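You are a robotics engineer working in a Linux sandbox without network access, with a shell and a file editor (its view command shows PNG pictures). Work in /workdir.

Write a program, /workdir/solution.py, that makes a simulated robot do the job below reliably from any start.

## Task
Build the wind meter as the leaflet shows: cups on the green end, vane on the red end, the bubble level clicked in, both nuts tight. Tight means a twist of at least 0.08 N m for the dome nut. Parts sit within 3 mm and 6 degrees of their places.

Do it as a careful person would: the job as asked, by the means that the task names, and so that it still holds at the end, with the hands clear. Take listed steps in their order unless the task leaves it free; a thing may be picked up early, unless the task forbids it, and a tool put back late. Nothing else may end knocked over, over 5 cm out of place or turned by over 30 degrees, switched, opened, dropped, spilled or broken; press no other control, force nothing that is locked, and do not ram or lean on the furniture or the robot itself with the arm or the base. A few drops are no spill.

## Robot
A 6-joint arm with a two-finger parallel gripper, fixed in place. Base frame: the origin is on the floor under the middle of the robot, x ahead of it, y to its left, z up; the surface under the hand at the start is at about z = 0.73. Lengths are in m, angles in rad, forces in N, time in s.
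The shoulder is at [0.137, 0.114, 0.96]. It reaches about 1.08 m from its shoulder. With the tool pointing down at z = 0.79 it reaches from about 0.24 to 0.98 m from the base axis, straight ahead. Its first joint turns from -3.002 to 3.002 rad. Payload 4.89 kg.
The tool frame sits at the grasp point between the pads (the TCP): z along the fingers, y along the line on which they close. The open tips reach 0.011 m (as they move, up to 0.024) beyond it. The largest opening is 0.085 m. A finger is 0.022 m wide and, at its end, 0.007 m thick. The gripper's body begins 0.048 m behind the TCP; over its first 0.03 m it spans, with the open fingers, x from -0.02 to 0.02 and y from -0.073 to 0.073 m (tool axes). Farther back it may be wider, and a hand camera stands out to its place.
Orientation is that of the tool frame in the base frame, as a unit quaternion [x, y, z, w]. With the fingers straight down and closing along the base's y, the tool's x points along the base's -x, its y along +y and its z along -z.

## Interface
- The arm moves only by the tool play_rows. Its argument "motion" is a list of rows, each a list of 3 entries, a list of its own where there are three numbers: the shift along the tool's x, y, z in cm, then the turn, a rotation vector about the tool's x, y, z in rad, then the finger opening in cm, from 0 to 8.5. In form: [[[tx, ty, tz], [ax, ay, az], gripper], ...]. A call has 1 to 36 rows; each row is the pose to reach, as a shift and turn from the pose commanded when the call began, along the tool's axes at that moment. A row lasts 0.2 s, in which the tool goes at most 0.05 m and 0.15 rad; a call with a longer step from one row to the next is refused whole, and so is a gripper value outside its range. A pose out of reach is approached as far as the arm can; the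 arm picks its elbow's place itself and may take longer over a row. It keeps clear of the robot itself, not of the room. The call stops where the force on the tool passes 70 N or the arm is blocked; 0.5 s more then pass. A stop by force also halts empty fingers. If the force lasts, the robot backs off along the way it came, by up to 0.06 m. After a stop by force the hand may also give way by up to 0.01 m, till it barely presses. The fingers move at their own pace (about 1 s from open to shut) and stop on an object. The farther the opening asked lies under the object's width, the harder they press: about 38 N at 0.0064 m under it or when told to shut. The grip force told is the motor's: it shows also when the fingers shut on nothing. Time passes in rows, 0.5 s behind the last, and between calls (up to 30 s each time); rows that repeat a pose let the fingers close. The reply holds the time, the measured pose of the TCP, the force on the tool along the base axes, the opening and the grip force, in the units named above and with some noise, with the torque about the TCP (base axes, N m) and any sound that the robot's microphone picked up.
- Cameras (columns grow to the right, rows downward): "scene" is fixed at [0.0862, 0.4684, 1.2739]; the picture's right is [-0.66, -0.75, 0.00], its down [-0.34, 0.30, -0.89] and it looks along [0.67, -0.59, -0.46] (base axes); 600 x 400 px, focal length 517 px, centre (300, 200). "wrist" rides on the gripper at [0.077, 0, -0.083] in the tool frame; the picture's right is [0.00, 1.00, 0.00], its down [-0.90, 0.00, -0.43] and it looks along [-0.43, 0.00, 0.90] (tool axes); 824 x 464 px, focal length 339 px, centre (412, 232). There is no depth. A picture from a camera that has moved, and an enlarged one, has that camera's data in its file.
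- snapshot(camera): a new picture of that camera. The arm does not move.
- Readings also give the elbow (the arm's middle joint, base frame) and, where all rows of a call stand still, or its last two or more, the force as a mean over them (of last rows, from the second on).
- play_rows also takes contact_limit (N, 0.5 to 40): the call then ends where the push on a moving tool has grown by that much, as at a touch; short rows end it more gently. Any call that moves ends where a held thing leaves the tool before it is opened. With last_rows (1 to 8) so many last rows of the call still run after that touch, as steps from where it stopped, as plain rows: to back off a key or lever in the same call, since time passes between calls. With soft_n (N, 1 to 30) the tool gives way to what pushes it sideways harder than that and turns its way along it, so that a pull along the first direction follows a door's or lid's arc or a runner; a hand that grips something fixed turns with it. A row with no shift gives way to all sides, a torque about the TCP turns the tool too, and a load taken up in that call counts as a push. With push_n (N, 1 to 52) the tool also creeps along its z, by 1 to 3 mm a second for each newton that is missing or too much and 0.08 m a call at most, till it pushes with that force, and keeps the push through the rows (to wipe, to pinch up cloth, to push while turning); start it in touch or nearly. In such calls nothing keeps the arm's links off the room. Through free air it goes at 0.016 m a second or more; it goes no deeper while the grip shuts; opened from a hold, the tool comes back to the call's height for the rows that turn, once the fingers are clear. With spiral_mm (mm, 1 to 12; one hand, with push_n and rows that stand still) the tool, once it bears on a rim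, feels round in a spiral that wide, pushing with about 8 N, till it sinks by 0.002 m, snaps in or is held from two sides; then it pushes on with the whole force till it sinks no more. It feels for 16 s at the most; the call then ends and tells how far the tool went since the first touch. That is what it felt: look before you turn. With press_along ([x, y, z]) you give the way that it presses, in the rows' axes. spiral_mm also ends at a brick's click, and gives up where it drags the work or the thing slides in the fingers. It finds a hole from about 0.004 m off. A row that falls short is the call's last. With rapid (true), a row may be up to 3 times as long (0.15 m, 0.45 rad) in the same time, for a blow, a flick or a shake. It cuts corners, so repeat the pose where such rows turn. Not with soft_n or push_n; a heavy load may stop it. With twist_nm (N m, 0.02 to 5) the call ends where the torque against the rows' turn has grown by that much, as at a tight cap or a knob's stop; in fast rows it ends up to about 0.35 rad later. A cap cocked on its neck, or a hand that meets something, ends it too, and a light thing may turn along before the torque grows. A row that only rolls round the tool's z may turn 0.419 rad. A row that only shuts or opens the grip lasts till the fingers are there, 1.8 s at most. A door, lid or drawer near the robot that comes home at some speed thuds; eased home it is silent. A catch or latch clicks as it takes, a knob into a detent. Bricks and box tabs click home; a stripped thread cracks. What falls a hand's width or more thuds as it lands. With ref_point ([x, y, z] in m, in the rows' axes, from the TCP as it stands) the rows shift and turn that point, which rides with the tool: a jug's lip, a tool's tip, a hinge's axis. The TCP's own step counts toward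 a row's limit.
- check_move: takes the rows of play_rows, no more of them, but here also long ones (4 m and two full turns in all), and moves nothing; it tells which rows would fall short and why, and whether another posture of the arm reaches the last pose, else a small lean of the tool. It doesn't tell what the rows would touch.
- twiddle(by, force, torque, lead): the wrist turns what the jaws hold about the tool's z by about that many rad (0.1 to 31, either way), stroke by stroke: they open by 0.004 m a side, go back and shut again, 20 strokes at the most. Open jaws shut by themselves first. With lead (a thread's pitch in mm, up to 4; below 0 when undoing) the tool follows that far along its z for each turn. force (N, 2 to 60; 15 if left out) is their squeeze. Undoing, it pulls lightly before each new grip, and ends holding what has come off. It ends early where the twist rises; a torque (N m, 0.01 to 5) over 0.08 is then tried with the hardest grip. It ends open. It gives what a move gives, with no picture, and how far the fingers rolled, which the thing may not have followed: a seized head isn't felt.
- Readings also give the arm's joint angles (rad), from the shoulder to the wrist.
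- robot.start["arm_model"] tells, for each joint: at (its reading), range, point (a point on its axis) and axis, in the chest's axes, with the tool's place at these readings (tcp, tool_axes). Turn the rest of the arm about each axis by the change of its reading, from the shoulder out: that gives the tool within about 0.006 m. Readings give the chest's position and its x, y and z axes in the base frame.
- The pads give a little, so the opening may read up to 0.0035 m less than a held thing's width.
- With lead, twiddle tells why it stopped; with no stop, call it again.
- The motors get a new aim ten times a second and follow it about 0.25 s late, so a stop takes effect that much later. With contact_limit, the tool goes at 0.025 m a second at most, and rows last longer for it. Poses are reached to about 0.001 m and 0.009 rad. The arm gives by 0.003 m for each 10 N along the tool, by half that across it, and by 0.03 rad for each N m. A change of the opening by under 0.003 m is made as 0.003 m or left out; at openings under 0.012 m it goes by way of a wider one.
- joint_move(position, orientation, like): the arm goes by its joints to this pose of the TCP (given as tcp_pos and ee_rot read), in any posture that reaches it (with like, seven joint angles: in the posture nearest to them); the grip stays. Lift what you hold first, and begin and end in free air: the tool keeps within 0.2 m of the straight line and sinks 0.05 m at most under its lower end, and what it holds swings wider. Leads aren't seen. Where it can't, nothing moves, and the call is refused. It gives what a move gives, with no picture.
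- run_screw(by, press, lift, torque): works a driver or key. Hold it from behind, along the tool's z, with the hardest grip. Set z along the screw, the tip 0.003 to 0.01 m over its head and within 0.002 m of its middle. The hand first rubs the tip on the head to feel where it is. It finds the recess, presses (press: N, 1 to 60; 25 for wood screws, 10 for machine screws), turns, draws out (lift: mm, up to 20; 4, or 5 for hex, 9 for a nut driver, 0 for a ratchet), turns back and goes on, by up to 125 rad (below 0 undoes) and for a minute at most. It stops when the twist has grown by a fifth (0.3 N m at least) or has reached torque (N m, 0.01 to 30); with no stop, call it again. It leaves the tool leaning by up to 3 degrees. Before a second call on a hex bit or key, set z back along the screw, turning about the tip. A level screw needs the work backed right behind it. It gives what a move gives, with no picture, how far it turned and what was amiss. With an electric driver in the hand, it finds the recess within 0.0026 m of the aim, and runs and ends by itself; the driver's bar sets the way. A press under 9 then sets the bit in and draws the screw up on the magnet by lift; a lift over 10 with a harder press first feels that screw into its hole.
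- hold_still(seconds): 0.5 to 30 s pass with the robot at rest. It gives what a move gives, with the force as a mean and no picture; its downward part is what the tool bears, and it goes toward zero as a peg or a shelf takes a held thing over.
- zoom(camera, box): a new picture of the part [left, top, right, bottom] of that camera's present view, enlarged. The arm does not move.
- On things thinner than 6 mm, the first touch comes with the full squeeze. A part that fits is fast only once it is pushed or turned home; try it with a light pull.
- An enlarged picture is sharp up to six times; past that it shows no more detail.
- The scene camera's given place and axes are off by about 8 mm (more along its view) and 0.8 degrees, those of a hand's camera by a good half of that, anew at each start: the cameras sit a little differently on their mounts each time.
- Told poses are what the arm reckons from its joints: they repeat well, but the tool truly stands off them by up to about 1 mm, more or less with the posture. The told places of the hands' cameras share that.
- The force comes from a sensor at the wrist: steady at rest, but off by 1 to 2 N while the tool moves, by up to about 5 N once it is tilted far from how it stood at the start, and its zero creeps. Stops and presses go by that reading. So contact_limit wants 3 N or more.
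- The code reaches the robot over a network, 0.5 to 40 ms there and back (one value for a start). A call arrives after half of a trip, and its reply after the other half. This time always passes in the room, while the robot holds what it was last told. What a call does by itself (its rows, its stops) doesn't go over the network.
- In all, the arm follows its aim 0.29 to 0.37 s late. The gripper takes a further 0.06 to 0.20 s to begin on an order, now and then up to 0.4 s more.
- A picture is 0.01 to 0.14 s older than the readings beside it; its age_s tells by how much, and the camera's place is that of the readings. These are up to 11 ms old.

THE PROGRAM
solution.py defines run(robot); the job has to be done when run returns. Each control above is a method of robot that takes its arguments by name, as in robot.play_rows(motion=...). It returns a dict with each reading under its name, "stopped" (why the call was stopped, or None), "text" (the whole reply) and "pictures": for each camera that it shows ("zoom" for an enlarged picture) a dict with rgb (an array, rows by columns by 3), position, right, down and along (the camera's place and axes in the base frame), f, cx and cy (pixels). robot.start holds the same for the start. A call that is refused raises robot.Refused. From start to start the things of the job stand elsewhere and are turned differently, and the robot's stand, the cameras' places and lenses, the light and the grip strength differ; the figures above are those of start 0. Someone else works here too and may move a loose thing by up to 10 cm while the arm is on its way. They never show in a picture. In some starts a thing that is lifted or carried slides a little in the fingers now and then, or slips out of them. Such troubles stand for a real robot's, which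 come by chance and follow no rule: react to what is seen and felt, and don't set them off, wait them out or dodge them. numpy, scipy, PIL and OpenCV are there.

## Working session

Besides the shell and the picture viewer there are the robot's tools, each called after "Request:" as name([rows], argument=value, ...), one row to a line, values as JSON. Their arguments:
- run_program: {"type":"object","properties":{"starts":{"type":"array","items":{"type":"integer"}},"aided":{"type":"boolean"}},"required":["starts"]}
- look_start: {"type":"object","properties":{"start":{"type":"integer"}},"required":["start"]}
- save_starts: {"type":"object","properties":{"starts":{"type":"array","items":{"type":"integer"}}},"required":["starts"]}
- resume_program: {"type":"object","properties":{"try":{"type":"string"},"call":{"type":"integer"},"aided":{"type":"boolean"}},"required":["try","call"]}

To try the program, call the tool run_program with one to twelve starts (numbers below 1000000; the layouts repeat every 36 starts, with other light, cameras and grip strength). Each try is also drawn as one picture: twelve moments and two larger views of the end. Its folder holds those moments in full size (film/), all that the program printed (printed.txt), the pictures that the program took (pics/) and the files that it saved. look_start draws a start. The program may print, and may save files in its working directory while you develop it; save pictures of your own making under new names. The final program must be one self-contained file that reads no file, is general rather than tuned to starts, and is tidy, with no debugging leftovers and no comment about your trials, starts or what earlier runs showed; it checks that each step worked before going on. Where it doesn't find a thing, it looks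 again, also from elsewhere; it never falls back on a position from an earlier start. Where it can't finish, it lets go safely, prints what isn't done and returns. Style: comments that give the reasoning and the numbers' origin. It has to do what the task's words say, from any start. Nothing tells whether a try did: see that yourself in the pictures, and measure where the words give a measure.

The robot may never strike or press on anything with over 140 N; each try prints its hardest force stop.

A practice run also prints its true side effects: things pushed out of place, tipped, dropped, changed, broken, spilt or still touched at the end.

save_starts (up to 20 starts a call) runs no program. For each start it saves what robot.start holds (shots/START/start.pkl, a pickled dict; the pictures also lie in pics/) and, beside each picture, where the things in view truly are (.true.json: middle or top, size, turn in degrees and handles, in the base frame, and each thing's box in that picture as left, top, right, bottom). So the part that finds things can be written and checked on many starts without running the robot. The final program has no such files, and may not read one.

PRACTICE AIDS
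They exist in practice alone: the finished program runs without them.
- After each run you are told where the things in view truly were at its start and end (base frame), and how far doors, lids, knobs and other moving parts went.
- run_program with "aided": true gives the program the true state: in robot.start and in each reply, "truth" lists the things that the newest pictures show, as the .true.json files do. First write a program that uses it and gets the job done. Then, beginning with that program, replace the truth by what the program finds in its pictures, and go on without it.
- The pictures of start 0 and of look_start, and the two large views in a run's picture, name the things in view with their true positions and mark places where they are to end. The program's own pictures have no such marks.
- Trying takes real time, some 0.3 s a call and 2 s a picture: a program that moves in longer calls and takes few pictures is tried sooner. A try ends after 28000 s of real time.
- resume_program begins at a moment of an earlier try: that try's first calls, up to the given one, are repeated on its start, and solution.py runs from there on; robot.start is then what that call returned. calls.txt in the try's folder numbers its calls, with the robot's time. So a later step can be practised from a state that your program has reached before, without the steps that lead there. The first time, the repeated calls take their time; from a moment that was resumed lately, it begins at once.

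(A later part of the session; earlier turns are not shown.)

```bash
cd /workdir; cat dev/p5_find.py
```

```text
# ----------------------------------------------------------------------------------------
# Finding things: colours propose places, edges confirm them
# ----------------------------------------------------------------------------------------

# Pictures are scaled until the mat reads MAT_COLOUR, which takes out light and colour cast.
# A colour is then the logarithm of red/green, blue/green and green, each with its spread.
MAT_COLOUR = np.array([100, 145, 115])
COLOURS = {
    "white": ((-0.07, -0.11, 5.35), (0.12, 0.12, 0.28)),
    "cream": ((-0.05, -0.17, 5.3), (0.12, 0.09, 0.35)),
    "pale": ((-0.06, -0.13, 5.0), (0.14, 0.14, 0.7)),
    "neutral": ((-0.06, -0.1, 4.8), (0.16, 0.16, 2.0)),
    "grey": ((-0.10, -0.05, 5.03), (0.1, 0.1, 0.22)),
    "slate": ((-0.09, -0.04, 4.4), (0.12, 0.12, 0.4)),
    "black": ((-0.07, -0.05, 3.9), (0.25, 0.25, 0.55)),
    "green": ((-0.62, -0.47, 4.97), (0.45, 0.19, 0.5)),
    "red": ((0.65, -0.12, 4.5), (0.45, 0.2, 0.6)),
    "gold": ((0.12, -1.0, 4.6), (0.22, 0.4, 0.6)),
    "lime": ((-0.14, -0.75, 5.38), (0.15, 0.4, 0.3)),
}


def patch(x_from, x_to, y_half, y_middle=0):
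    x, y = np.meshgrid(np.arange(x_from, x_to + 0.1), np.arange(-y_half, y_half + 0.1) + y_middle)
    return np.c_[x.ravel(), y.ravel()]


def ring(inner, outer, x=0, y=0):
    points = patch(-outer, outer, outer)
    return points[(length(points) >= inner) & (length(points) <= outer)] + (x, y)


def border(x_from, x_to, y_half):
    """A band 3 to 9 mm outside a rectangle."""
    points = patch(x_from - 9, x_to + 9, y_half + 9)
    return points[(points[:, 0] < x_from - 3) | (points[:, 0] > x_to + 3) | (np.abs(points[:, 1]) > y_half + 3)]


def disc_marks(colour, height, radius, inner=4):
    return [(1, colour, height, ring(inner, radius - 1)), (-0.6, colour, height, ring(radius + 3, radius + 8))]


def rack_marks(depth, half):
    return [(0.5, "cream", 23, patch(-11, 11, half - 2)), (0.5, "cream", 5, patch(20, depth - 2, half - 2)),
            (-1, "cream", 5, border(-21, depth, half))]


def cup_marks(bowl, height):
    """A cup from above, with its bowl covering the given spots."""
    inside = np.r_[bowl, patch(-59, -18, 2)]
    around = patch(-70, 30, 32)
    gap = cKDTree(inside).query(around)[0]
    return [(0.5, "black", height, bowl), (0.5, "black", height, patch(-59, -22, 2)),
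            (-0.8, "black", height, around[(gap > 5) & (gap < 10)])]


# How each thing looks from above: (weight, colour, height over the mat, spots), in mm.
MARKS = {
    CROSS_ARM: [(0.5, "white", 50, patch(-92, 92, 11)), (-0.4, "white", 50, np.r_[patch(-92, 92, 3, 22), patch(-92, 92, 3, -22)]),
                (0.3, "slate", 13, ring(30, 47)), (0.1, "green", 50, ring(5, 17, -115)),
                (0.1, "red", 50, ring(5, 17, 115)), (0.1, "red", 50, patch(48, 75, 1))],
    CUP_RACK: rack_marks(70, 78),
    VANE_RACK: rack_marks(78, 55),
    LEAFLET: [(1, "white", -5, patch(1, 9, 205)), (-1, "white", -5, patch(-12, -4, 205)),
              (-0.3, "white", -5, np.r_[patch(0, 8, 8, 226), patch(0, 8, 8, -226)])],
    LEVEL: disc_marks("lime", 12, 10),
    SPEED_SENSOR: disc_marks("green", 8, 13),
    DIRECTION_SENSOR: disc_marks("red", 8, 13),
    TALL_HOUSING: [(1, "white", 50, ring(5, 13)), (-0.4, "white", 50, ring(22, 26)), (-0.3, "white", 47, ring(0, 2))],
    SHORT_HOUSING: [(1, "white", 28, ring(5, 13)), (-0.4, "white", 28, ring(22, 26)), (-0.3, "white", 25, ring(0, 2))],
    BEARING: [(0.5, "neutral", 17, ring(0, 9)), (0.5, "pale", 4, ring(8, 13)), (-0.8, "neutral", 4, ring(19, 24))],
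    CUP_HUB: disc_marks("black", 16, 21),
    VANE_HUB: disc_marks("grey", 16, 21),
    NUT: disc_marks("gold", 9, 12, inner=0),
    POINTER: [(0.5, "red", 28, patch(-3, 24, 2)), (0.5, "gold", 28, patch(28, 50, 4))],
    TAIL: [(0.5, "red", 28, patch(-3, 36, 2)), (0.5, "red", 34, patch(40, 96, 1)),
           (-0.5, "red", 28, np.r_[patch(-3, 30, 2, 11), patch(-3, 30, 2, -11), patch(-16, -10, 6)])],
}
DISC = ring(0, 18)
CUP_MARKS = [cup_marks(DISC, 13), cup_marks(DISC[DISC[:, 1] < 2], 22), cup_marks(DISC[DISC[:, 1] > -2], 16)]


def greenish(rgb):
    red, green, blue = np.moveaxis(cv2.GaussianBlur(rgb, (0, 0), 1) + 4.0, -1, 0)
    return (green > 1.08 * red) & (green > 1.04 * blue) & (green > 45)


def find_mat(views):
    """The mat's place, with x pointing away from the robot, or None."""
    points = []
    for view in views:
        mask = cv2.morphologyEx(greenish(view.rgb).astype(np.uint8), cv2.MORPH_OPEN, np.ones((5, 5)))
        _, labels, sizes, _ = cv2.connectedComponentsWithStats(mask)
        if len(sizes) > 1 and sizes[1:, 4].max() > 3000:
            largest = labels == 1 + sizes[1:, 4].argmax()
            points.append(view.on_plane(np.argwhere(largest)[::7, ::-1], MAT_TOP)[:, :2])
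    if not points:
        return None
    middle, sides, angle = cv2.minAreaRect(np.concatenate(points).astype(np.float32))
    forward = level_way(angle * DEG + (np.pi / 2 if sides[0] > sides[1] else 0))
    return shift([*middle, MAT_TOP]) @ turn(heading(forward * np.sign(forward[:2] @ middle)) * Z)


class Plan:
    """Views laid onto level planes round a place, as maps of where each colour lies."""

    CELL = 2 * MM

    def __init__(self, views, place, half, mat_colour, covering=()):
        self.views, self.place, self.maps = views, place, {}
        x, y = np.meshgrid(*(np.arange(-h, h, self.CELL) for h in half))
        self.cells = np.stack([x, y, 0 * x], -1)
        self.features, self.free = [], []
        for view in views:
            logs = np.log(view.rgb * (MAT_COLOUR / mat_colour) + 10).astype(np.float32)
            self.features.append(np.stack([logs[..., 0] - logs[..., 1], logs[..., 2] - logs[..., 1],
                                           np.maximum(logs[..., 1], COLOURS["black"][0][2])], -1))
            pixels = np.stack(np.meshgrid(*(np.linspace(5, n - 6, n // 8) for n in view.size)), -1)
            free = cv2.erode(view.shows(view.on_plane(pixels, MAT_TOP)).astype(np.float32), np.ones((3, 3)))
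            covered = np.zeros(view.size[::-1], np.uint8)
            for thing in covering:
                for pixel in np.clip(view.project(thing.points), -99, 9999).astype(int):
                    cv2.circle(covered, pixel, 3, 1, -1)
            self.free.append(cv2.resize(free, view.size) * (1 - covered))

    def map(self, colour, height):
        if (colour, height) not in self.maps:
            points = apply(self.place, self.cells + height * MM * Z)
            middle, width = np.array(COLOURS[colour], np.float32)
            total, weights = 0.0, 1e-3
            for view, features, free in zip(self.views, self.features, self.free):
                pixels = view.project(points).astype(np.float32)
                likeness = 1 / (1 + length((features - middle) / width) ** 4)
                # Views from straight above count most: they hide least and smear least.
                weight = cv2.remap(free, pixels, None, cv2.INTER_LINEAR) * unit(view.eye - points)[..., 2] ** 6
                total += weight * cv2.remap(cv2.blur(likeness, (3, 3)), pixels, None, cv2.INTER_LINEAR)
                weights += weight
            self.maps[colour, height] = (total / weights).astype(np.float32)
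        return self.maps[colour, height]

    def search(self, marks, count, yaws=(0.0,), apart=20 * MM):
        """The places where the marks fit best, each with a score of up to about 1."""
        heat = np.zeros((len(yaws),) + self.cells.shape[:2], np.float32)
        for layer, yaw in zip(heat, yaws):
            for weight, colour, height, spots in marks:
                cells = np.round(spots @ turn(yaw * Z)[:2, :2].T * MM / self.CELL).astype(int)
                half = np.abs(cells).max(0)
                kernel = np.zeros(2 * half[::-1] + 1, np.float32)
                np.add.at(kernel, tuple((cells + half).T[::-1]), weight / len(cells))
                layer += cv2.filter2D(self.map(colour, height), -1, kernel, borderType=cv2.BORDER_CONSTANT)
        best, found = heat.max(0), []
        for _ in range(count):
            cell = np.unravel_index(best.argmax(), best.shape)
            yaw = yaws[heat[:, cell[0], cell[1]].argmax()]
            found.append((best[cell], self.place @ shift(self.cells[cell]) @ turn(yaw * Z)))
            best[length(self.cells - self.cells[cell]) < apart] = -1
        return found


def locate(views, shape, place, reach, turns=0.0, rise=0.1):
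    """Find an upright thing within reach and turns of a place, and within rise mm of its height."""
    grain = max(reach / 5, 0.5 * MM)
    places = spread(place, (shift, X, reach, grain), (shift, Y, reach, grain),
                    (turn, Z, turns, min(2 * grain / shape.size, 6 * DEG)))
    place = places[rate_places(views, shape, places, grain).argmax()]
    return fit(views, shape, place, slack([3, 3, rise], [0.01, 0.01, 3 if turns else 0.01]), max(1.2 * MM, grain))


class Thing:
    def __init__(self, shape, place):
        self.shape, self.place = shape, place

    @property
    def points(self):
        return apply(self.place, self.shape.skin)

    @property
    def middle(self):
        return apply(self.place, self.shape.middle)

    def overlaps(self, other):
        """Whether a good part of it lies over or under another thing that is not its rack."""
        if self.shape in (CUP, TAIL, POINTER) and other.shape in (CUP_RACK, VANE_RACK):
            return False
        points = other.points
        gaps = cKDTree(points[points[:, 2] < MAT_TOP + 0.1, :2]).query(self.points[:, :2])[0]
        return np.mean(gaps < 3 * MM) > 0.6


def lying_cup(roll):
    """A cup that lies on its bowl and its peg, over the middle of its bowl."""
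    place = turn(roll * X)
    for _ in range(3):
        heights = apply(place, CUP.skin)[:, 2]
        peg_end, bowl_end = heights[CUP.skin[:, 0] < 5 * MM].min(), heights[CUP.skin[:, 0] > 30 * MM].min()
        place = turn((bowl_end - peg_end) / BOWL[0] * Y) @ place
    return shift([*-apply(place, BOWL)[:2], -apply(place, CUP.skin)[:, 2].min()]) @ place


ALL_ROUND = np.arange(0, 360, 5) * DEG
STEM_HEIGHT = 26.5 * MM     # of a part that stands in its rack
ORIGIN_HEIGHT = {BEARING: 11 * MM, TAIL: STEM_HEIGHT, POINTER: STEM_HEIGHT, LEAFLET: TABLE_TOP - MAT_TOP}
CUP_ATTITUDES = [lying_cup(roll * DEG) for roll in range(0, 360, 20)] + [shift(STEM_HEIGHT * Z - BOWL)]


def locate_cup(views, spot, reach, turns, rise=0.0):
    """Find a cup whose bowl is near a level spot and whose stem runs along the spot's x."""
    grain = reach / 4
    spots = spread(spot, (shift, X, reach, grain), (shift, Y, reach, grain), (shift, Z, rise, grain),
                   (turn, Z, turns, grain / BOWL[0]))
    best = []
    for attitude in CUP_ATTITUDES:
        rates = rate_places(views, CUP, spots @ attitude, grain)
        best.append((rates.max(), spots[rates.argmax()] @ attitude))
    best.sort(key=lambda entry: -entry[0])
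    return max((fit(views, CUP, place, slack(3, [12, 6, 6]), 2 * grain) for _, place in best[:3]), key=lambda f: f[1])


def proposals(plan, shape, count, known):
    """Things of one shape that the plan may show where nothing known stands, each with a score."""
    is_round = shape.size < 0.08 and shape is not POINTER
    if shape is CUP:
        found = sorted((f for marks in CUP_MARKS for f in plan.search(marks, count + 3, ALL_ROUND)), key=lambda f: -f[0])
        found = [f for k, f in enumerate(found) if all(length(f[1][:3, 3] - g[1][:3, 3]) > 15 * MM for g in found[:k])]
    elif shape is LEAFLET:
        found = plan.search(MARKS[shape], 1, np.arange(-8, 8.1) * DEG)
    else:
        found = plan.search(MARKS[shape], count + (10 if is_round else 2), (0.0,) if is_round else ALL_ROUND)
    turns = {CUP_HUB: 60 * DEG, VANE_HUB: np.pi}.get(shape, 0.0 if is_round else 4 * DEG)
    result = []
    for score, place in found:
        thing = Thing(shape, place @ (CUP_ATTITUDES[4] if shape is CUP else shift(ORIGIN_HEIGHT.get(shape, 0) * Z)))
        if score < max(0.15, 0.4 * found[0][0]) or any(thing.overlaps(other) for other in known):
            continue
        # The two views that look most nearly down on it each have their own say.
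        views = sorted((v for v in plan.views if v.shows(thing.middle)), key=lambda v: unit(thing.middle - v.eye)[2])[:2]
        if shape is LEAFLET:
            fits = [(thing.place, 1.0)]
        elif shape is CUP:
            fits = [locate_cup([view], place, 6 * MM, 8 * DEG) for view in views[:1]]
        else:
            fits = [locate([view], shape, thing.place, 6 * MM, turns) for view in views]
        if fits:
            result.append((min(1, score + 0.2) * np.mean([met for _, met in fits]), Thing(shape, fits[0][0])))
    return result


def take_stock(plan, shapes, known):
    """Find the listed things, as far as the plan shows them. The surest claims to a place win."""
    claims = [claim for shape in dict.fromkeys(shapes) for claim in proposals(plan, shape, shapes.count(shape), known)]
    wanted, found = list(shapes), []
    for score, thing in sorted(claims, key=lambda claim: -claim[0]):
        thing.score = score
        if score > 0.28 and thing.shape in wanted and not any(thing.overlaps(o) or o.overlaps(thing) for o in found):
            wanted.remove(thing.shape)
            found.append(thing)
    take_stock.claims = claims
    return found


def calibrate(sightings, noise):
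    """The camera's correction that makes the lines of sight to fixed points meet.

    sightings holds, for each point, pairs of a view and where that view alone sees the point.
    """
    def misses(values):
        correction = shift(values[:3]) @ turn(values[3:6])
        result = [values[:3] / (5 * MM, 5 * MM, 12 * MM), values[3:6] / 0.01]     # as far as a mount may be off
        for point, seen in zip(values[6:].reshape(-1, 3), sightings):
            result.append([(point[2] - seen[0][1][2]) / MM])
            result += [np.cross(unit(apply(inverse(view.camera), found)),
                                apply(inverse(view.told @ correction), point)) / noise for view, found in seen]
        return np.concatenate(result)

    guess = np.concatenate([np.zeros(6)] + [seen[0][1] for seen in sightings])
    values = least_squares(misses, guess, x_scale=MM).x
    values = least_squares(misses, values, x_scale=MM, loss="soft_l1", f_scale=2).x
    return shift(values[:3]) @ turn(values[3:6]), noise * np.sqrt(np.mean(misses(values)[6:] ** 2))
```

```bash
cd /workdir; cat dev/p6_bench.py dev/p7_hand.py
```

```text
# ----------------------------------------------------------------------------------------
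# The bench: what stands where, and moves and looks that keep clear of it
# ----------------------------------------------------------------------------------------

WIDE_BERTH = 12 * MM    # kept from all things on the way
LINK_RADIUS = 62 * MM   # of the wrist and the forearm
OPEN = 85 * MM


def is_sideways(hand):
    """A hand that points nearly level is reached with the wrist turned over."""
    return hand[2, 2] > -0.4


class Space:
    """The room that some things leave to the hand and to what it holds."""

    def __init__(self, arm, things, held=None):
        self.arm = arm
        self.points = np.concatenate([thing.points for thing in things] + [[(0, 0, -1.0)]])
        self.tree = cKDTree(self.points)
        self.held = None if held is None else held.points[::3]

    def gap(self, hand, opening, flipped=False, floor=MAT_TOP):
        """The least distance to a thing or the floor, up to 30 mm; -1 for a pose out of reach."""
        joints = self.arm.solve(hand, flipped)
        if joints is None:
            return -1.0
        links = self.arm.forward(joints)[1]
        low, high = hand_boxes(opening)
        upward = hand[2, :3]
        gaps = [30 * MM, self.tree.query(links, distance_upper_bound=0.1)[0].min() - LINK_RADIUS,
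                links[:, 2].min() - LINK_RADIUS - MAT_TOP,
                hand[2, 3] + np.minimum(low * upward, high * upward).sum(1).min() - floor]
        points = apply(inverse(hand), self.points)
        points = points[((points > low.min(0) - 30 * MM) & (points < high.max(0) + 30 * MM)).all(1), None]
        if len(points):
            gaps.append(length(np.maximum(np.maximum(low - points, points - high), 0)).min())
        if self.held is not None:
            held = apply(hand, self.held)
            gaps += [self.tree.query(held, distance_upper_bound=30 * MM)[0].min(), held[:, 2].min() - floor]
        return min(gaps)

    def hides(self, hand, eye, point):
        """Whether something stands in the line of sight, short of the point's last 25 mm."""
        line = along_lines([eye], [point + 25 * MM * unit(eye - point)], 4 * MM)[0]
        trees = [self.tree] + ([] if self.held is None else [cKDTree(apply(hand, self.held))])
        return any(tree.query(line, distance_upper_bound=0.01)[0].min() < 8 * MM for tree in trees)


class Bench:
    def __init__(self, robot):
        self.arm = Arm(robot)
        self.eye = Eye(self.arm)
        self.things = []
        self.held = None    # a thing whose place is in the tool frame
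        self.mat = find_mat([View(robot.start["pictures"]["scene"])])
        self.mat_colour = None

    def all(self, shape):
        return [thing for thing in self.things if thing.shape is shape]

    def space(self, *spared, loaded=True):
        return Space(self.arm, [t for t in self.things if t not in spared], self.held if loaded else None)

    # Moving

    def lifted(self, place, height, flipped):
        """The pose at a height over a place, drawn in toward the robot as far as the reach asks."""
        inward = unit((self.arm.base - place[:3, 3]) * (1, 1, 0))
        for drawn in np.arange(0, 0.3, 0.01):
            above = shift(max(height - place[2, 3], 0) * Z + drawn * inward) @ place
            if self.arm.solve(above, flipped) is not None:
                return above
        return place

    def route(self, goal, opening):
        """The lowest way to a pose that keeps its berth. The joints turn evenly between its corners."""
        arm, space = self.arm, self.space()
        start, flipped = arm.aim, arm.flipped
        ends = [(place, max(space.gap(place, opening, flipped), 0)) for place in (start, goal)]
        for berth, back, height in itertools.product((WIDE_BERTH, 4 * MM), (0, 0.06), (0, 0.84, 0.88, 0.92, 0.96, 1.0, 1.06)):
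            first, last = (place @ shift(-back * Z) for place in (start, goal))
            corners = [first, self.lifted(first, height, flipped), self.lifted(last, height, flipped), last, goal]
            joints = [arm.joints] + [arm.solve(place, flipped) for place in corners]
            if any(angles is None for angles in joints):
                continue
            path = []
            for first, last in zip(joints, joints[1:]):
                # No part of the hand moves by more than 20 mm from one trial to the next.
                count = int(np.abs(last - first) @ (0.9, 0.9, 0.5, 0.3, 0.25, 0.1) / (20 * MM) + 0.8)
                path += [arm.forward(first + (last - first) * (k + 1) / count)[0] for k in range(count)]
            # Close to its ends the way may be as tight as they are.
            if all(space.gap(place, opening, flipped) >= min(
                    [berth] + [gap - 1.5 * MM + 0.1 * length(place[:3, 3] - end[:3, 3]) for end, gap in ends])
                   for place in path[:-1]):
                return thinned(start, path[:-1] + [goal])
        raise Trouble("there is no free way for the arm")

    def go(self, goal, opening=None, flipped=False):
        arm = self.arm
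        if flipped != arm.flipped:
            self.flip(goal, flipped)
        opening = arm.opening if opening is None else opening
        path = self.route(goal, arm.width if self.held else opening)
        stopped = arm.move(*path, opening=opening, rest=2)
        if stopped:
            raise Trouble(f"the arm was stopped on its way: {stopped}")

    def flip(self, goal, flipped):
        """Turn the wrist over, high above the near side of the mat."""
        arm = self.arm
        spot = arm.base + 0.58 * level_way(heading(goal[:3, 3] - arm.base)) + 0.1 * Z
        yaw = arm.bearing(spot)
        upright = arm.solve(shift(spot) @ pointing_down(yaw))
        level = arm.solve(shift(spot + 0.1 * level_way(yaw)) @ pointing_down(yaw, 90 * DEG) @ turn(np.pi * Z), True)
        upright[5] = level[5] = np.clip(arm.joints[5], -2, 2)
        first, last = (upright, level) if flipped else (level, upright)
        self.go(arm.forward(first)[0], flipped=arm.flipped)
        stopped = arm.swing(arm.forward(last)[0], last)
        if stopped or arm.flipped != flipped:
            raise Trouble(f"the wrist did not turn over: {stopped}")

    # Looking

    def viewpoint(self, spared, points, stands, unlike=(), flipped=False):
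        """The first of the stands that is free and sees the points, from a side not yet seen."""
        space, sight, middle = self.space(), self.space(*spared), points.mean(0)
        for hand in stands:
            eye = apply(hand, self.eye.mount[:3, 3])
            if (all(unit(eye - middle) @ unit(view.eye - middle) < np.cos(22 * DEG) for view in unlike)
                    and self.eye.takes_in(hand, points) and space.gap(hand, self.arm.width, flipped) >= WIDE_BERTH
                    and not sight.hides(hand, eye, middle)):
                return hand
        return None

    def stands(self, point, near, slant, distance, across):
        """Poses for a look at a point; first those near a pose, at the slant and square to across."""
        if is_sideways(near):
            axis = unit(np.cross(Z, near[:3, 2]))
            hands = [turn(yaw * Z) @ turn(dip * axis) @ near
                     for yaw in np.arange(-60, 61, 20) * DEG for dip in np.arange(15, 61, 15) * DEG]
        else:
            hands = [pointing_down(heading(np.cross(near[:3, 1], Z)) + yaw, lean)
                     for yaw in np.arange(-180, 180, 30) * DEG for lean in np.arange(-45, 46, 15) * DEG]
        found = []
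        for hand in hands:
            turned = length(turn_vector(inverse(near) @ hand))
            for off_axis, back in itertools.product((0, 11 * DEG, 20 * DEG), (0, 0.03, 0.07, 0.13, 0.2)):
                stand = self.eye.stand(point, distance + back, hand, off_axis)
                sight = unit(apply(stand, self.eye.mount[:3, 3]) - point)
                found.append((length(stand[:3, 3] - near[:3, 3]) + 0.12 * turned + back
                              + 0.4 * abs(np.arccos(sight[2]) - slant) + abs(sight @ across), stand))
        return [hand for _, hand in sorted(found, key=lambda entry: entry[0])]

    def look_at(self, things, points, near, slant=0.0, unlike=(), across=np.zeros(3), distance=0.15):
        """An enlarged picture of points on the given things, with the wrist in the posture of near."""
        middle, flipped = (points.min(0) + points.max(0)) / 2, is_sideways(near)
        hand = self.viewpoint(things, points, self.stands(middle, near, slant, distance, across), unlike, flipped)
        if hand is None:
            raise Trouble(f"there is no place to look at the {things[0].shape.name} from")
        self.go(hand, flipped=flipped)
        return self.look(points)

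    def look(self, points):
        view = self.eye.look(points, 10 * MM)
        view.covers = self.all(CUP_RACK) + self.all(VANE_RACK)
        return view

    def overview(self, slant=0.0):
        """Six pictures that cover the mat and its verge, each from about 0.38 m."""
        views, size = [], self.eye.size
        yaw = heading(self.mat[:3, 0])
        for forward, sideways in ((-0.1, -0.28), (-0.1, 0), (-0.1, 0.28), (0.11, 0.28), (0.11, 0), (0.11, -0.28)):
            point = apply(self.mat, (forward, sideways, 0))
            stands = (self.eye.stand(point, 0.38, pointing_down(yaw, lean), 12 * DEG)
                      for lean in slant + np.arange(0, 45, 4) * DEG)
            hand = next((hand for hand in stands if self.arm.solve(hand) is not None), None)
            if hand is not None:
                self.go(hand, None if self.held else OPEN)
                # The box leaves out the bottom third, which the fingers fill.
                views.append(self.eye.zoom(np.r_[size * (1 / 6, 0), size * (5 / 6, 2 / 3)]))
        return views

    def plan_of(self, views, covering=()):
        return Plan(views, self.mat, MAT_HALF + 0.11, self.mat_colour, covering)

    def first_survey(self):
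        """Find the mat and the cross arm, and square the camera up roughly on the latter."""
        if self.mat is None:
            self.mat = shift(self.arm.place[:3, 3] * (1.4, 1.4, 0) + MAT_TOP * Z) @ turn(heading(self.arm.place[:3, 3]) * Z)
        for _ in range(3):
            views, guess = self.overview(), self.mat
            self.mat = find_mat(views)
            if self.mat is None:
                raise Trouble("the mat is not in sight")
            if length(self.mat[:3, 3] - guess[:3, 3]) < 0.05 and length(turn_vector(inverse(guess) @ self.mat)) < 0.15:
                break
        self.mat_colour = np.median(np.concatenate([view.rgb[greenish(view.rgb)] for view in views]), 0)
        rough = self.plan_of(views).search(MARKS[CROSS_ARM], 1, ALL_ROUND)[0][1]
        sightings = [[], [], []]
        for view in views:
            if view.shows(apply(rough, CROSS_ARM.skin)).mean() > 0.35:
                place = locate([view], CROSS_ARM, rough, 20 * MM, 4 * DEG)[0]
                place, met = locate([view], CROSS_ARM, place, 4 * MM, 2 * DEG)
                for seen, end in zip(sightings, (GREEN, SAME, RED)):
                    point = apply(place @ end, BEAM_TOP * Z)
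                    if met > 0.35 and view.shows(point):
                        seen.append((view, point))
        if any(sightings):
            self.correct(calibrate([seen for seen in sightings if seen], 0.5 * MM)[0], views)
        return views

    def correct(self, correction, views):
        self.eye.correction = correction
        for view in views:
            view.camera = view.told @ correction

    def calibrate_on(self, bearing, views):
        """Find the camera's true place from looks at a bearing, whose seal shows sharply from all sides."""
        point, seen = apply(bearing.place, 6 * MM * Z), []
        yaw = self.arm.bearing(point)
        for turned, lean, off_axis, aside, distance in (
                (0, 0, 10, 0, 0.24), (0, 25, 0, 0, 0.14), (0, -25, 25, 0, 0.14), (-80, 0, 10, 28, 0.15),
                (-150, -10, 22, 0, 0.14), (-80, 20, 5, -25, 0.16), (80, 20, 5, 25, 0.16), (80, 0, 10, -28, 0.15)):
            stands = (self.eye.stand(point, distance + back, pointing_down(yaw + (turned + veer) * DEG, lean * DEG),
                                     off_axis * DEG, aside * DEG)
                      for back in (0, 0.03, 0.07, 0.12) for veer in (0, 25, -25))
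            hand = self.viewpoint([bearing], point[None], stands)
            if hand is None:
                continue
            self.go(hand)
            view = self.eye.look(point, 25 * MM)
            place = locate([view], BEARING, bearing.place, 14 * MM)[0]
            place = locate([view], BEARING, place, 2.5 * MM)[0]
            place, met = fit([view], BEARING, place, slack(8, 0.01))
            if met > 0.45:
                # Only the line of sight counts, so the point is put back on the known height.
                seen.append((view, view.on_plane(view.project(apply(place, 6 * MM * Z)), point[2])))
        if len(seen) < 5:
            return False
        correction, residue = calibrate([seen], 0.15 * MM)
        print("   calibration", show(correction), round(residue * 1e3, 2))    #DEV
        if residue > 0.5 * MM:
            return False
        self.correct(correction, views)
        return True


def thinned(start, path):
    """Leave out as many of the poses as the length of a row allows."""
    kept = [start]
    for place, following in zip(path, path[1:]):
        step = inverse(kept[-1]) @ following
        bent = unit(place[:3, 3] - kept[-1][:3, 3]) @ unit(following[:3, 3] - place[:3, 3]) < 0.9
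        if bent or length(step[:3, 3]) > ROW_SHIFT or length(turn_vector(step)) > ROW_TURN:
            kept.append(place)
    return kept[1:] + path[-1:]
# ----------------------------------------------------------------------------------------
# Handling: taking parts, checking them in the hand, pushing them home, putting them down
# ----------------------------------------------------------------------------------------

FIXTURES = [CROSS_ARM, CUP_RACK, VANE_RACK, LEAFLET]
PARTS = [LEVEL, SPEED_SENSOR, DIRECTION_SENSOR, TALL_HOUSING, SHORT_HOUSING, BEARING, BEARING,
         CUP_HUB, VANE_HUB, CUP, CUP, CUP, TAIL, POINTER, NUT, NUT]
HUBS = (CUP_HUB, VANE_HUB)
HEADS = {CUP: 8 * MM, TAIL: 11 * MM, POINTER: 6 * MM}      # the parts with a peg, and its width

# How a round part is held, in mm: its width there, and how far the tips stay over its underside.
HOLDS = {LEVEL: (20, 5.5), SPEED_SENSOR: (27, 1.8), DIRECTION_SENSOR: (27, 1.8), TALL_HOUSING: (27, 25),
         SHORT_HOUSING: (38, 3), BEARING: (18.8, 0), CUP_HUB: (42, 3), VANE_HUB: (42, 3), NUT: (24, 2.5)}
PLAY = 10 * MM      # the fingers open this much wider than a part
SQUEEZE = 7 * MM    # and shut this much narrower, which gives their full force
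YAWS = np.arange(-180, 180, 15) * DEG
LEANS = np.array([0, 10, -10, 20, -20, 30, -30, 40, -40]) * DEG


class Grip:
    """The hand's pose in a part's frame, the part's width there, and how unwelcome the grip is."""

    def __init__(self, hand, width, cost):
        self.hand, self.width, self.cost = hand, width, cost


def pads_on(height, yaw, lean, width, low_corner=12 * MM):
    """The hand with the lowest point of its tips at a height. Leaning, it holds near that corner."""
    along = low_corner * np.sin(np.clip(lean, -30 * DEG, 30 * DEG))
    height += (PAD_HALF - abs(along)) * abs(np.sin(lean))
    return shift(height * Z) @ pointing_down(yaw, lean) @ shift([-along, 0, -tip_reach(width)])


def round_grips(shape):
    width, tips = np.array(HOLDS[shape]) * MM
    return [Grip(pads_on(tips, yaw, lean, width), width, 6 * abs(lean)) for lean in LEANS for yaw in YAWS]


def head_grips(shape):
    """From above on a peg's head, with the pads just outside the hub's boss.

    At yaw 0 the camera is on the peg's side of the fingers, where it sees the peg.
    """
    width = HEADS[shape]
    return [Grip(shift((5.5 * MM + 20 * MM * max(0, np.sin(lean) * np.cos(yaw))) * X) @ pads_on(-2.2 * MM, yaw, lean, width, 0),
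                 width, 8 * abs(lean) + yaw) for lean in LEANS[:5] for yaw in (0, np.pi)]


def stem_grips(shape):
    """From the side on a stem, between the hub's rim and the bowl or fin: for a part that lies flat."""
    return [Grip(shift(22 * MM * X) @ turn((side + roll) * X) @ pads_on(-depth, yaw, lean, 6 * MM, 0), 2 * STEM_HALF,
                 2 + 3 * abs(lean) + 8 * abs(roll) + yaw + (5 * MM - depth) / MM)
            for side in (-90 * DEG, 90 * DEG) for roll in LEANS[:7] for lean in 1.2 * LEANS[:7]
            for depth in (5 * MM, 3 * MM) for yaw in (0, np.pi)]


def way_out(hand):
    """The most nearly upward way that runs along the pads."""
    return unit(Z - hand[2, 1] * hand[:3, 1])


class Hands(Bench):
    def __init__(self, robot):
        super().__init__(robot)
        self.home = None    # where the held part was taken from
        self.bias = SAME    # of the look at the held part

    def choose_grip(self, part, grips, seats, travel=0.0):
        """The grip and the number of the seat that leave most room at both ends of the carry.

        seats holds pairs of a place for the part and how unwelcome that is. Without seats only
        the taking counts. Gives None if nothing fits.
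        """
        stands = [t for t in self.all(BEARING_STAND) if length((t.middle - part.middle)[:2]) < 8 * MM]
        others, itself = self.space(part, *stands, loaded=False), Space(self.arm, [part])
        floor = part.points[:, 2].min() - 0.5 * MM if part.shape in HEADS else 0
        known, best = {}, (-np.inf, None)

        def merit(hand, width, heights, floor=0):
            """Room in mm, up to 5, less a little for a wrist that is wound up."""
            key = tuple(np.round(hand[:3].ravel(), 4) + 0.0)
            if key not in known:
                flipped = is_sideways(hand)
                joints = self.arm.solve(hand, flipped)
                room = -1 if joints is None else min(
                    others.gap(shift(height * (Z if flipped else way_out(hand))) @ hand, width + PLAY, flipped, floor)
                    for height in heights)
                known[key] = -np.inf if room < 0.5 * MM else min(room / MM, 5) - 0.5 * abs(joints[5]) - 3 * flipped * abs(np.cos(joints[4]))
            return known[key]

        for grip in sorted(grips, key=lambda g: g.cost):
            if 10 - grip.cost < best[0]:
                break
            hand = part.place @ grip.hand
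            if hand[2, 2] > -0.6:
                continue
            total = merit(hand, grip.width, (0, 0.02, 0.05), floor) - grip.cost
            if total == -np.inf or total + 5 < best[0] or (part.shape in HEADS and itself.gap(hand, grip.width + 7 * MM, floor=0) < 0.5 * MM):
                continue
            merits = [merit(seat @ grip.hand, grip.width, (0, travel / 2, travel + 0.03)) - cost for seat, cost in seats] or [5]
            if total + max(merits) > best[0]:
                best = total + max(merits), (grip, int(np.argmax(merits)))
        if best[1]: print("   grip", round(best[0], 1), show(best[1][0].hand), best[1][1])    #DEV
        return best[1]

    def inspect(self, part, near):
        """Fix a part's place by two close looks from different sides."""
        shape, views, before = part.shape, [], part.place
        if shape in HEADS:
            for slant in (0, 40 * DEG):
                points = np.r_[part.points + 8 * MM, part.points - 8 * MM]
                views.append(self.look_at([part], points, near, slant, views, 0.5 * slant * part.place[:3, 0], 0.16))
            place, met = max((search(views, shape, part.place @ turn(roll * X), slack(4, [12, 5, 4]))
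                              for roll in np.array([0, -25, 25]) * DEG), key=lambda found: found[1])
        else:
            turns, place = 10 * DEG if shape in HUBS else 0.0, part.place
            for slant in (0, 30 * DEG):
                views.append(self.look_at([part], apply(place, shape.skin), near, slant, views))
                place, met = locate(views[-1:], shape, place, 5 * MM, turns)
                if met < 0.3:
                    break
            place, met = fit(views, shape, place, slack([3, 3, 2], [0.01, 0.01, 3 if turns else 0.01]))
        print("   seen", shape.name, round(met, 2), show(place), "moved", show(inverse(before) @ place)); tile("seen", views, shape, place)    #DEV
        if met < 0.4:
            raise Trouble(f"the {shape.name} is not where it was")
        part.place = place

    def take(self, part, grip):
        arm, hand, name = self.arm, part.place @ grip.hand, part.shape.name
        above = shift(30 * MM * way_out(hand)) @ hand
        self.go(above, grip.width + PLAY)
        arm.move(blend(hand, above, 0.5), step=15 * MM)
        if arm.feel(hand[:3, 3] - arm.aim[:3, 3], step=2.5 * MM):
            if arm.place[2, 3] > hand[2, 3] + 2.5 * MM:
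                arm.move(above)
                raise Trouble(f"the fingers met something at the {name}")
            arm.move(raised(arm.place, 1 * MM))
        arm.grip(grip.width - SQUEEZE)
        print("   took", round(arm.width * 1e3, 1), arm.force, show(inverse(hand) @ arm.place))    #DEV
        if not grip.width - 3.5 * MM < arm.width < grip.width + 2.5 * MM:
            arm.grip(grip.width + PLAY)
            arm.move(above)
            raise Trouble(f"the fingers missed the {name}")
        self.things.remove(part)
        self.held, self.home = part, part.place
        part.place = inverse(arm.place) @ part.place
        # The part still stands on its ground, so its height is sure. A fit that leaves the
        # height free errs by as much now as it will later, when the part may have slid.
        arm.move(rest=2)
        view = self.look(apply(arm.place, part.points))
        sure = self.fit_held(view, settled=True)
        print("   gripped", show(inverse(part.place) @ sure))    #DEV
        part.place = sure
        self.bias = inverse(self.fit_held(view)) @ sure
        print("   bias", show(self.bias))    #DEV
        arm.move(above, step=10 * MM)

    def fit_held(self, view, settled=False):
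        shape, place = self.held.shape, view.hand @ self.held.place
        if shape in HEADS:
            place, met = search([view], shape, place, slack(1, [8, 3, 3]) if settled else slack(2.5, 3))
        else:
            rise = 0.15 if settled else 4
            places = spread(place, (shift, X, 2 * MM, 0.5 * MM), (shift, Y, 2 * MM, 0.5 * MM), (shift, Z, rise * MM, 0.5 * MM))
            place = places[rate_places([view], shape, places, 0.5 * MM).argmax()]
            place, met = fit([view], shape, place, slack([2, 2, rise], [0.3, 0.3, 2 if shape in HUBS else 0.01]))
        tile("held %.2f" % met, [view], shape, place)    #DEV
        return inverse(view.hand) @ place

    def check_held(self):
        """See how the part sits between the fingers now."""
        arm, part = self.arm, self.held
        if not arm.holding:
            raise Trouble(f"the {part.shape.name} is not in the hand")
        place = self.fit_held(self.look(apply(arm.place, part.points))) @ self.bias
        print("   in hand", show(inverse(part.place) @ place), round(arm.width * 1e3, 1))    #DEV
        part.place = place

    def hand_for(self, place):
        return place @ inverse(self.held.place)

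    def let_go(self, *ways):
        """Open the fingers, and draw them away along the ways, one after the other."""
        arm, part = self.arm, self.held
        part.place = arm.place @ part.place
        self.things.append(part)
        self.held = None
        arm.grip(arm.width + PLAY)
        arm.move(*(shift(way) @ arm.aim for way in np.cumsum(ways, 0)), step=20 * MM)

    def set_down(self, place):
        arm = self.arm
        self.go(self.hand_for(raised(place, 25 * MM)))
        arm.move(self.hand_for(raised(place, 14 * MM)))
        arm.feel(-24 * MM * Z, step=1.5 * MM)
        self.let_go(35 * MM * way_out(arm.aim))
```

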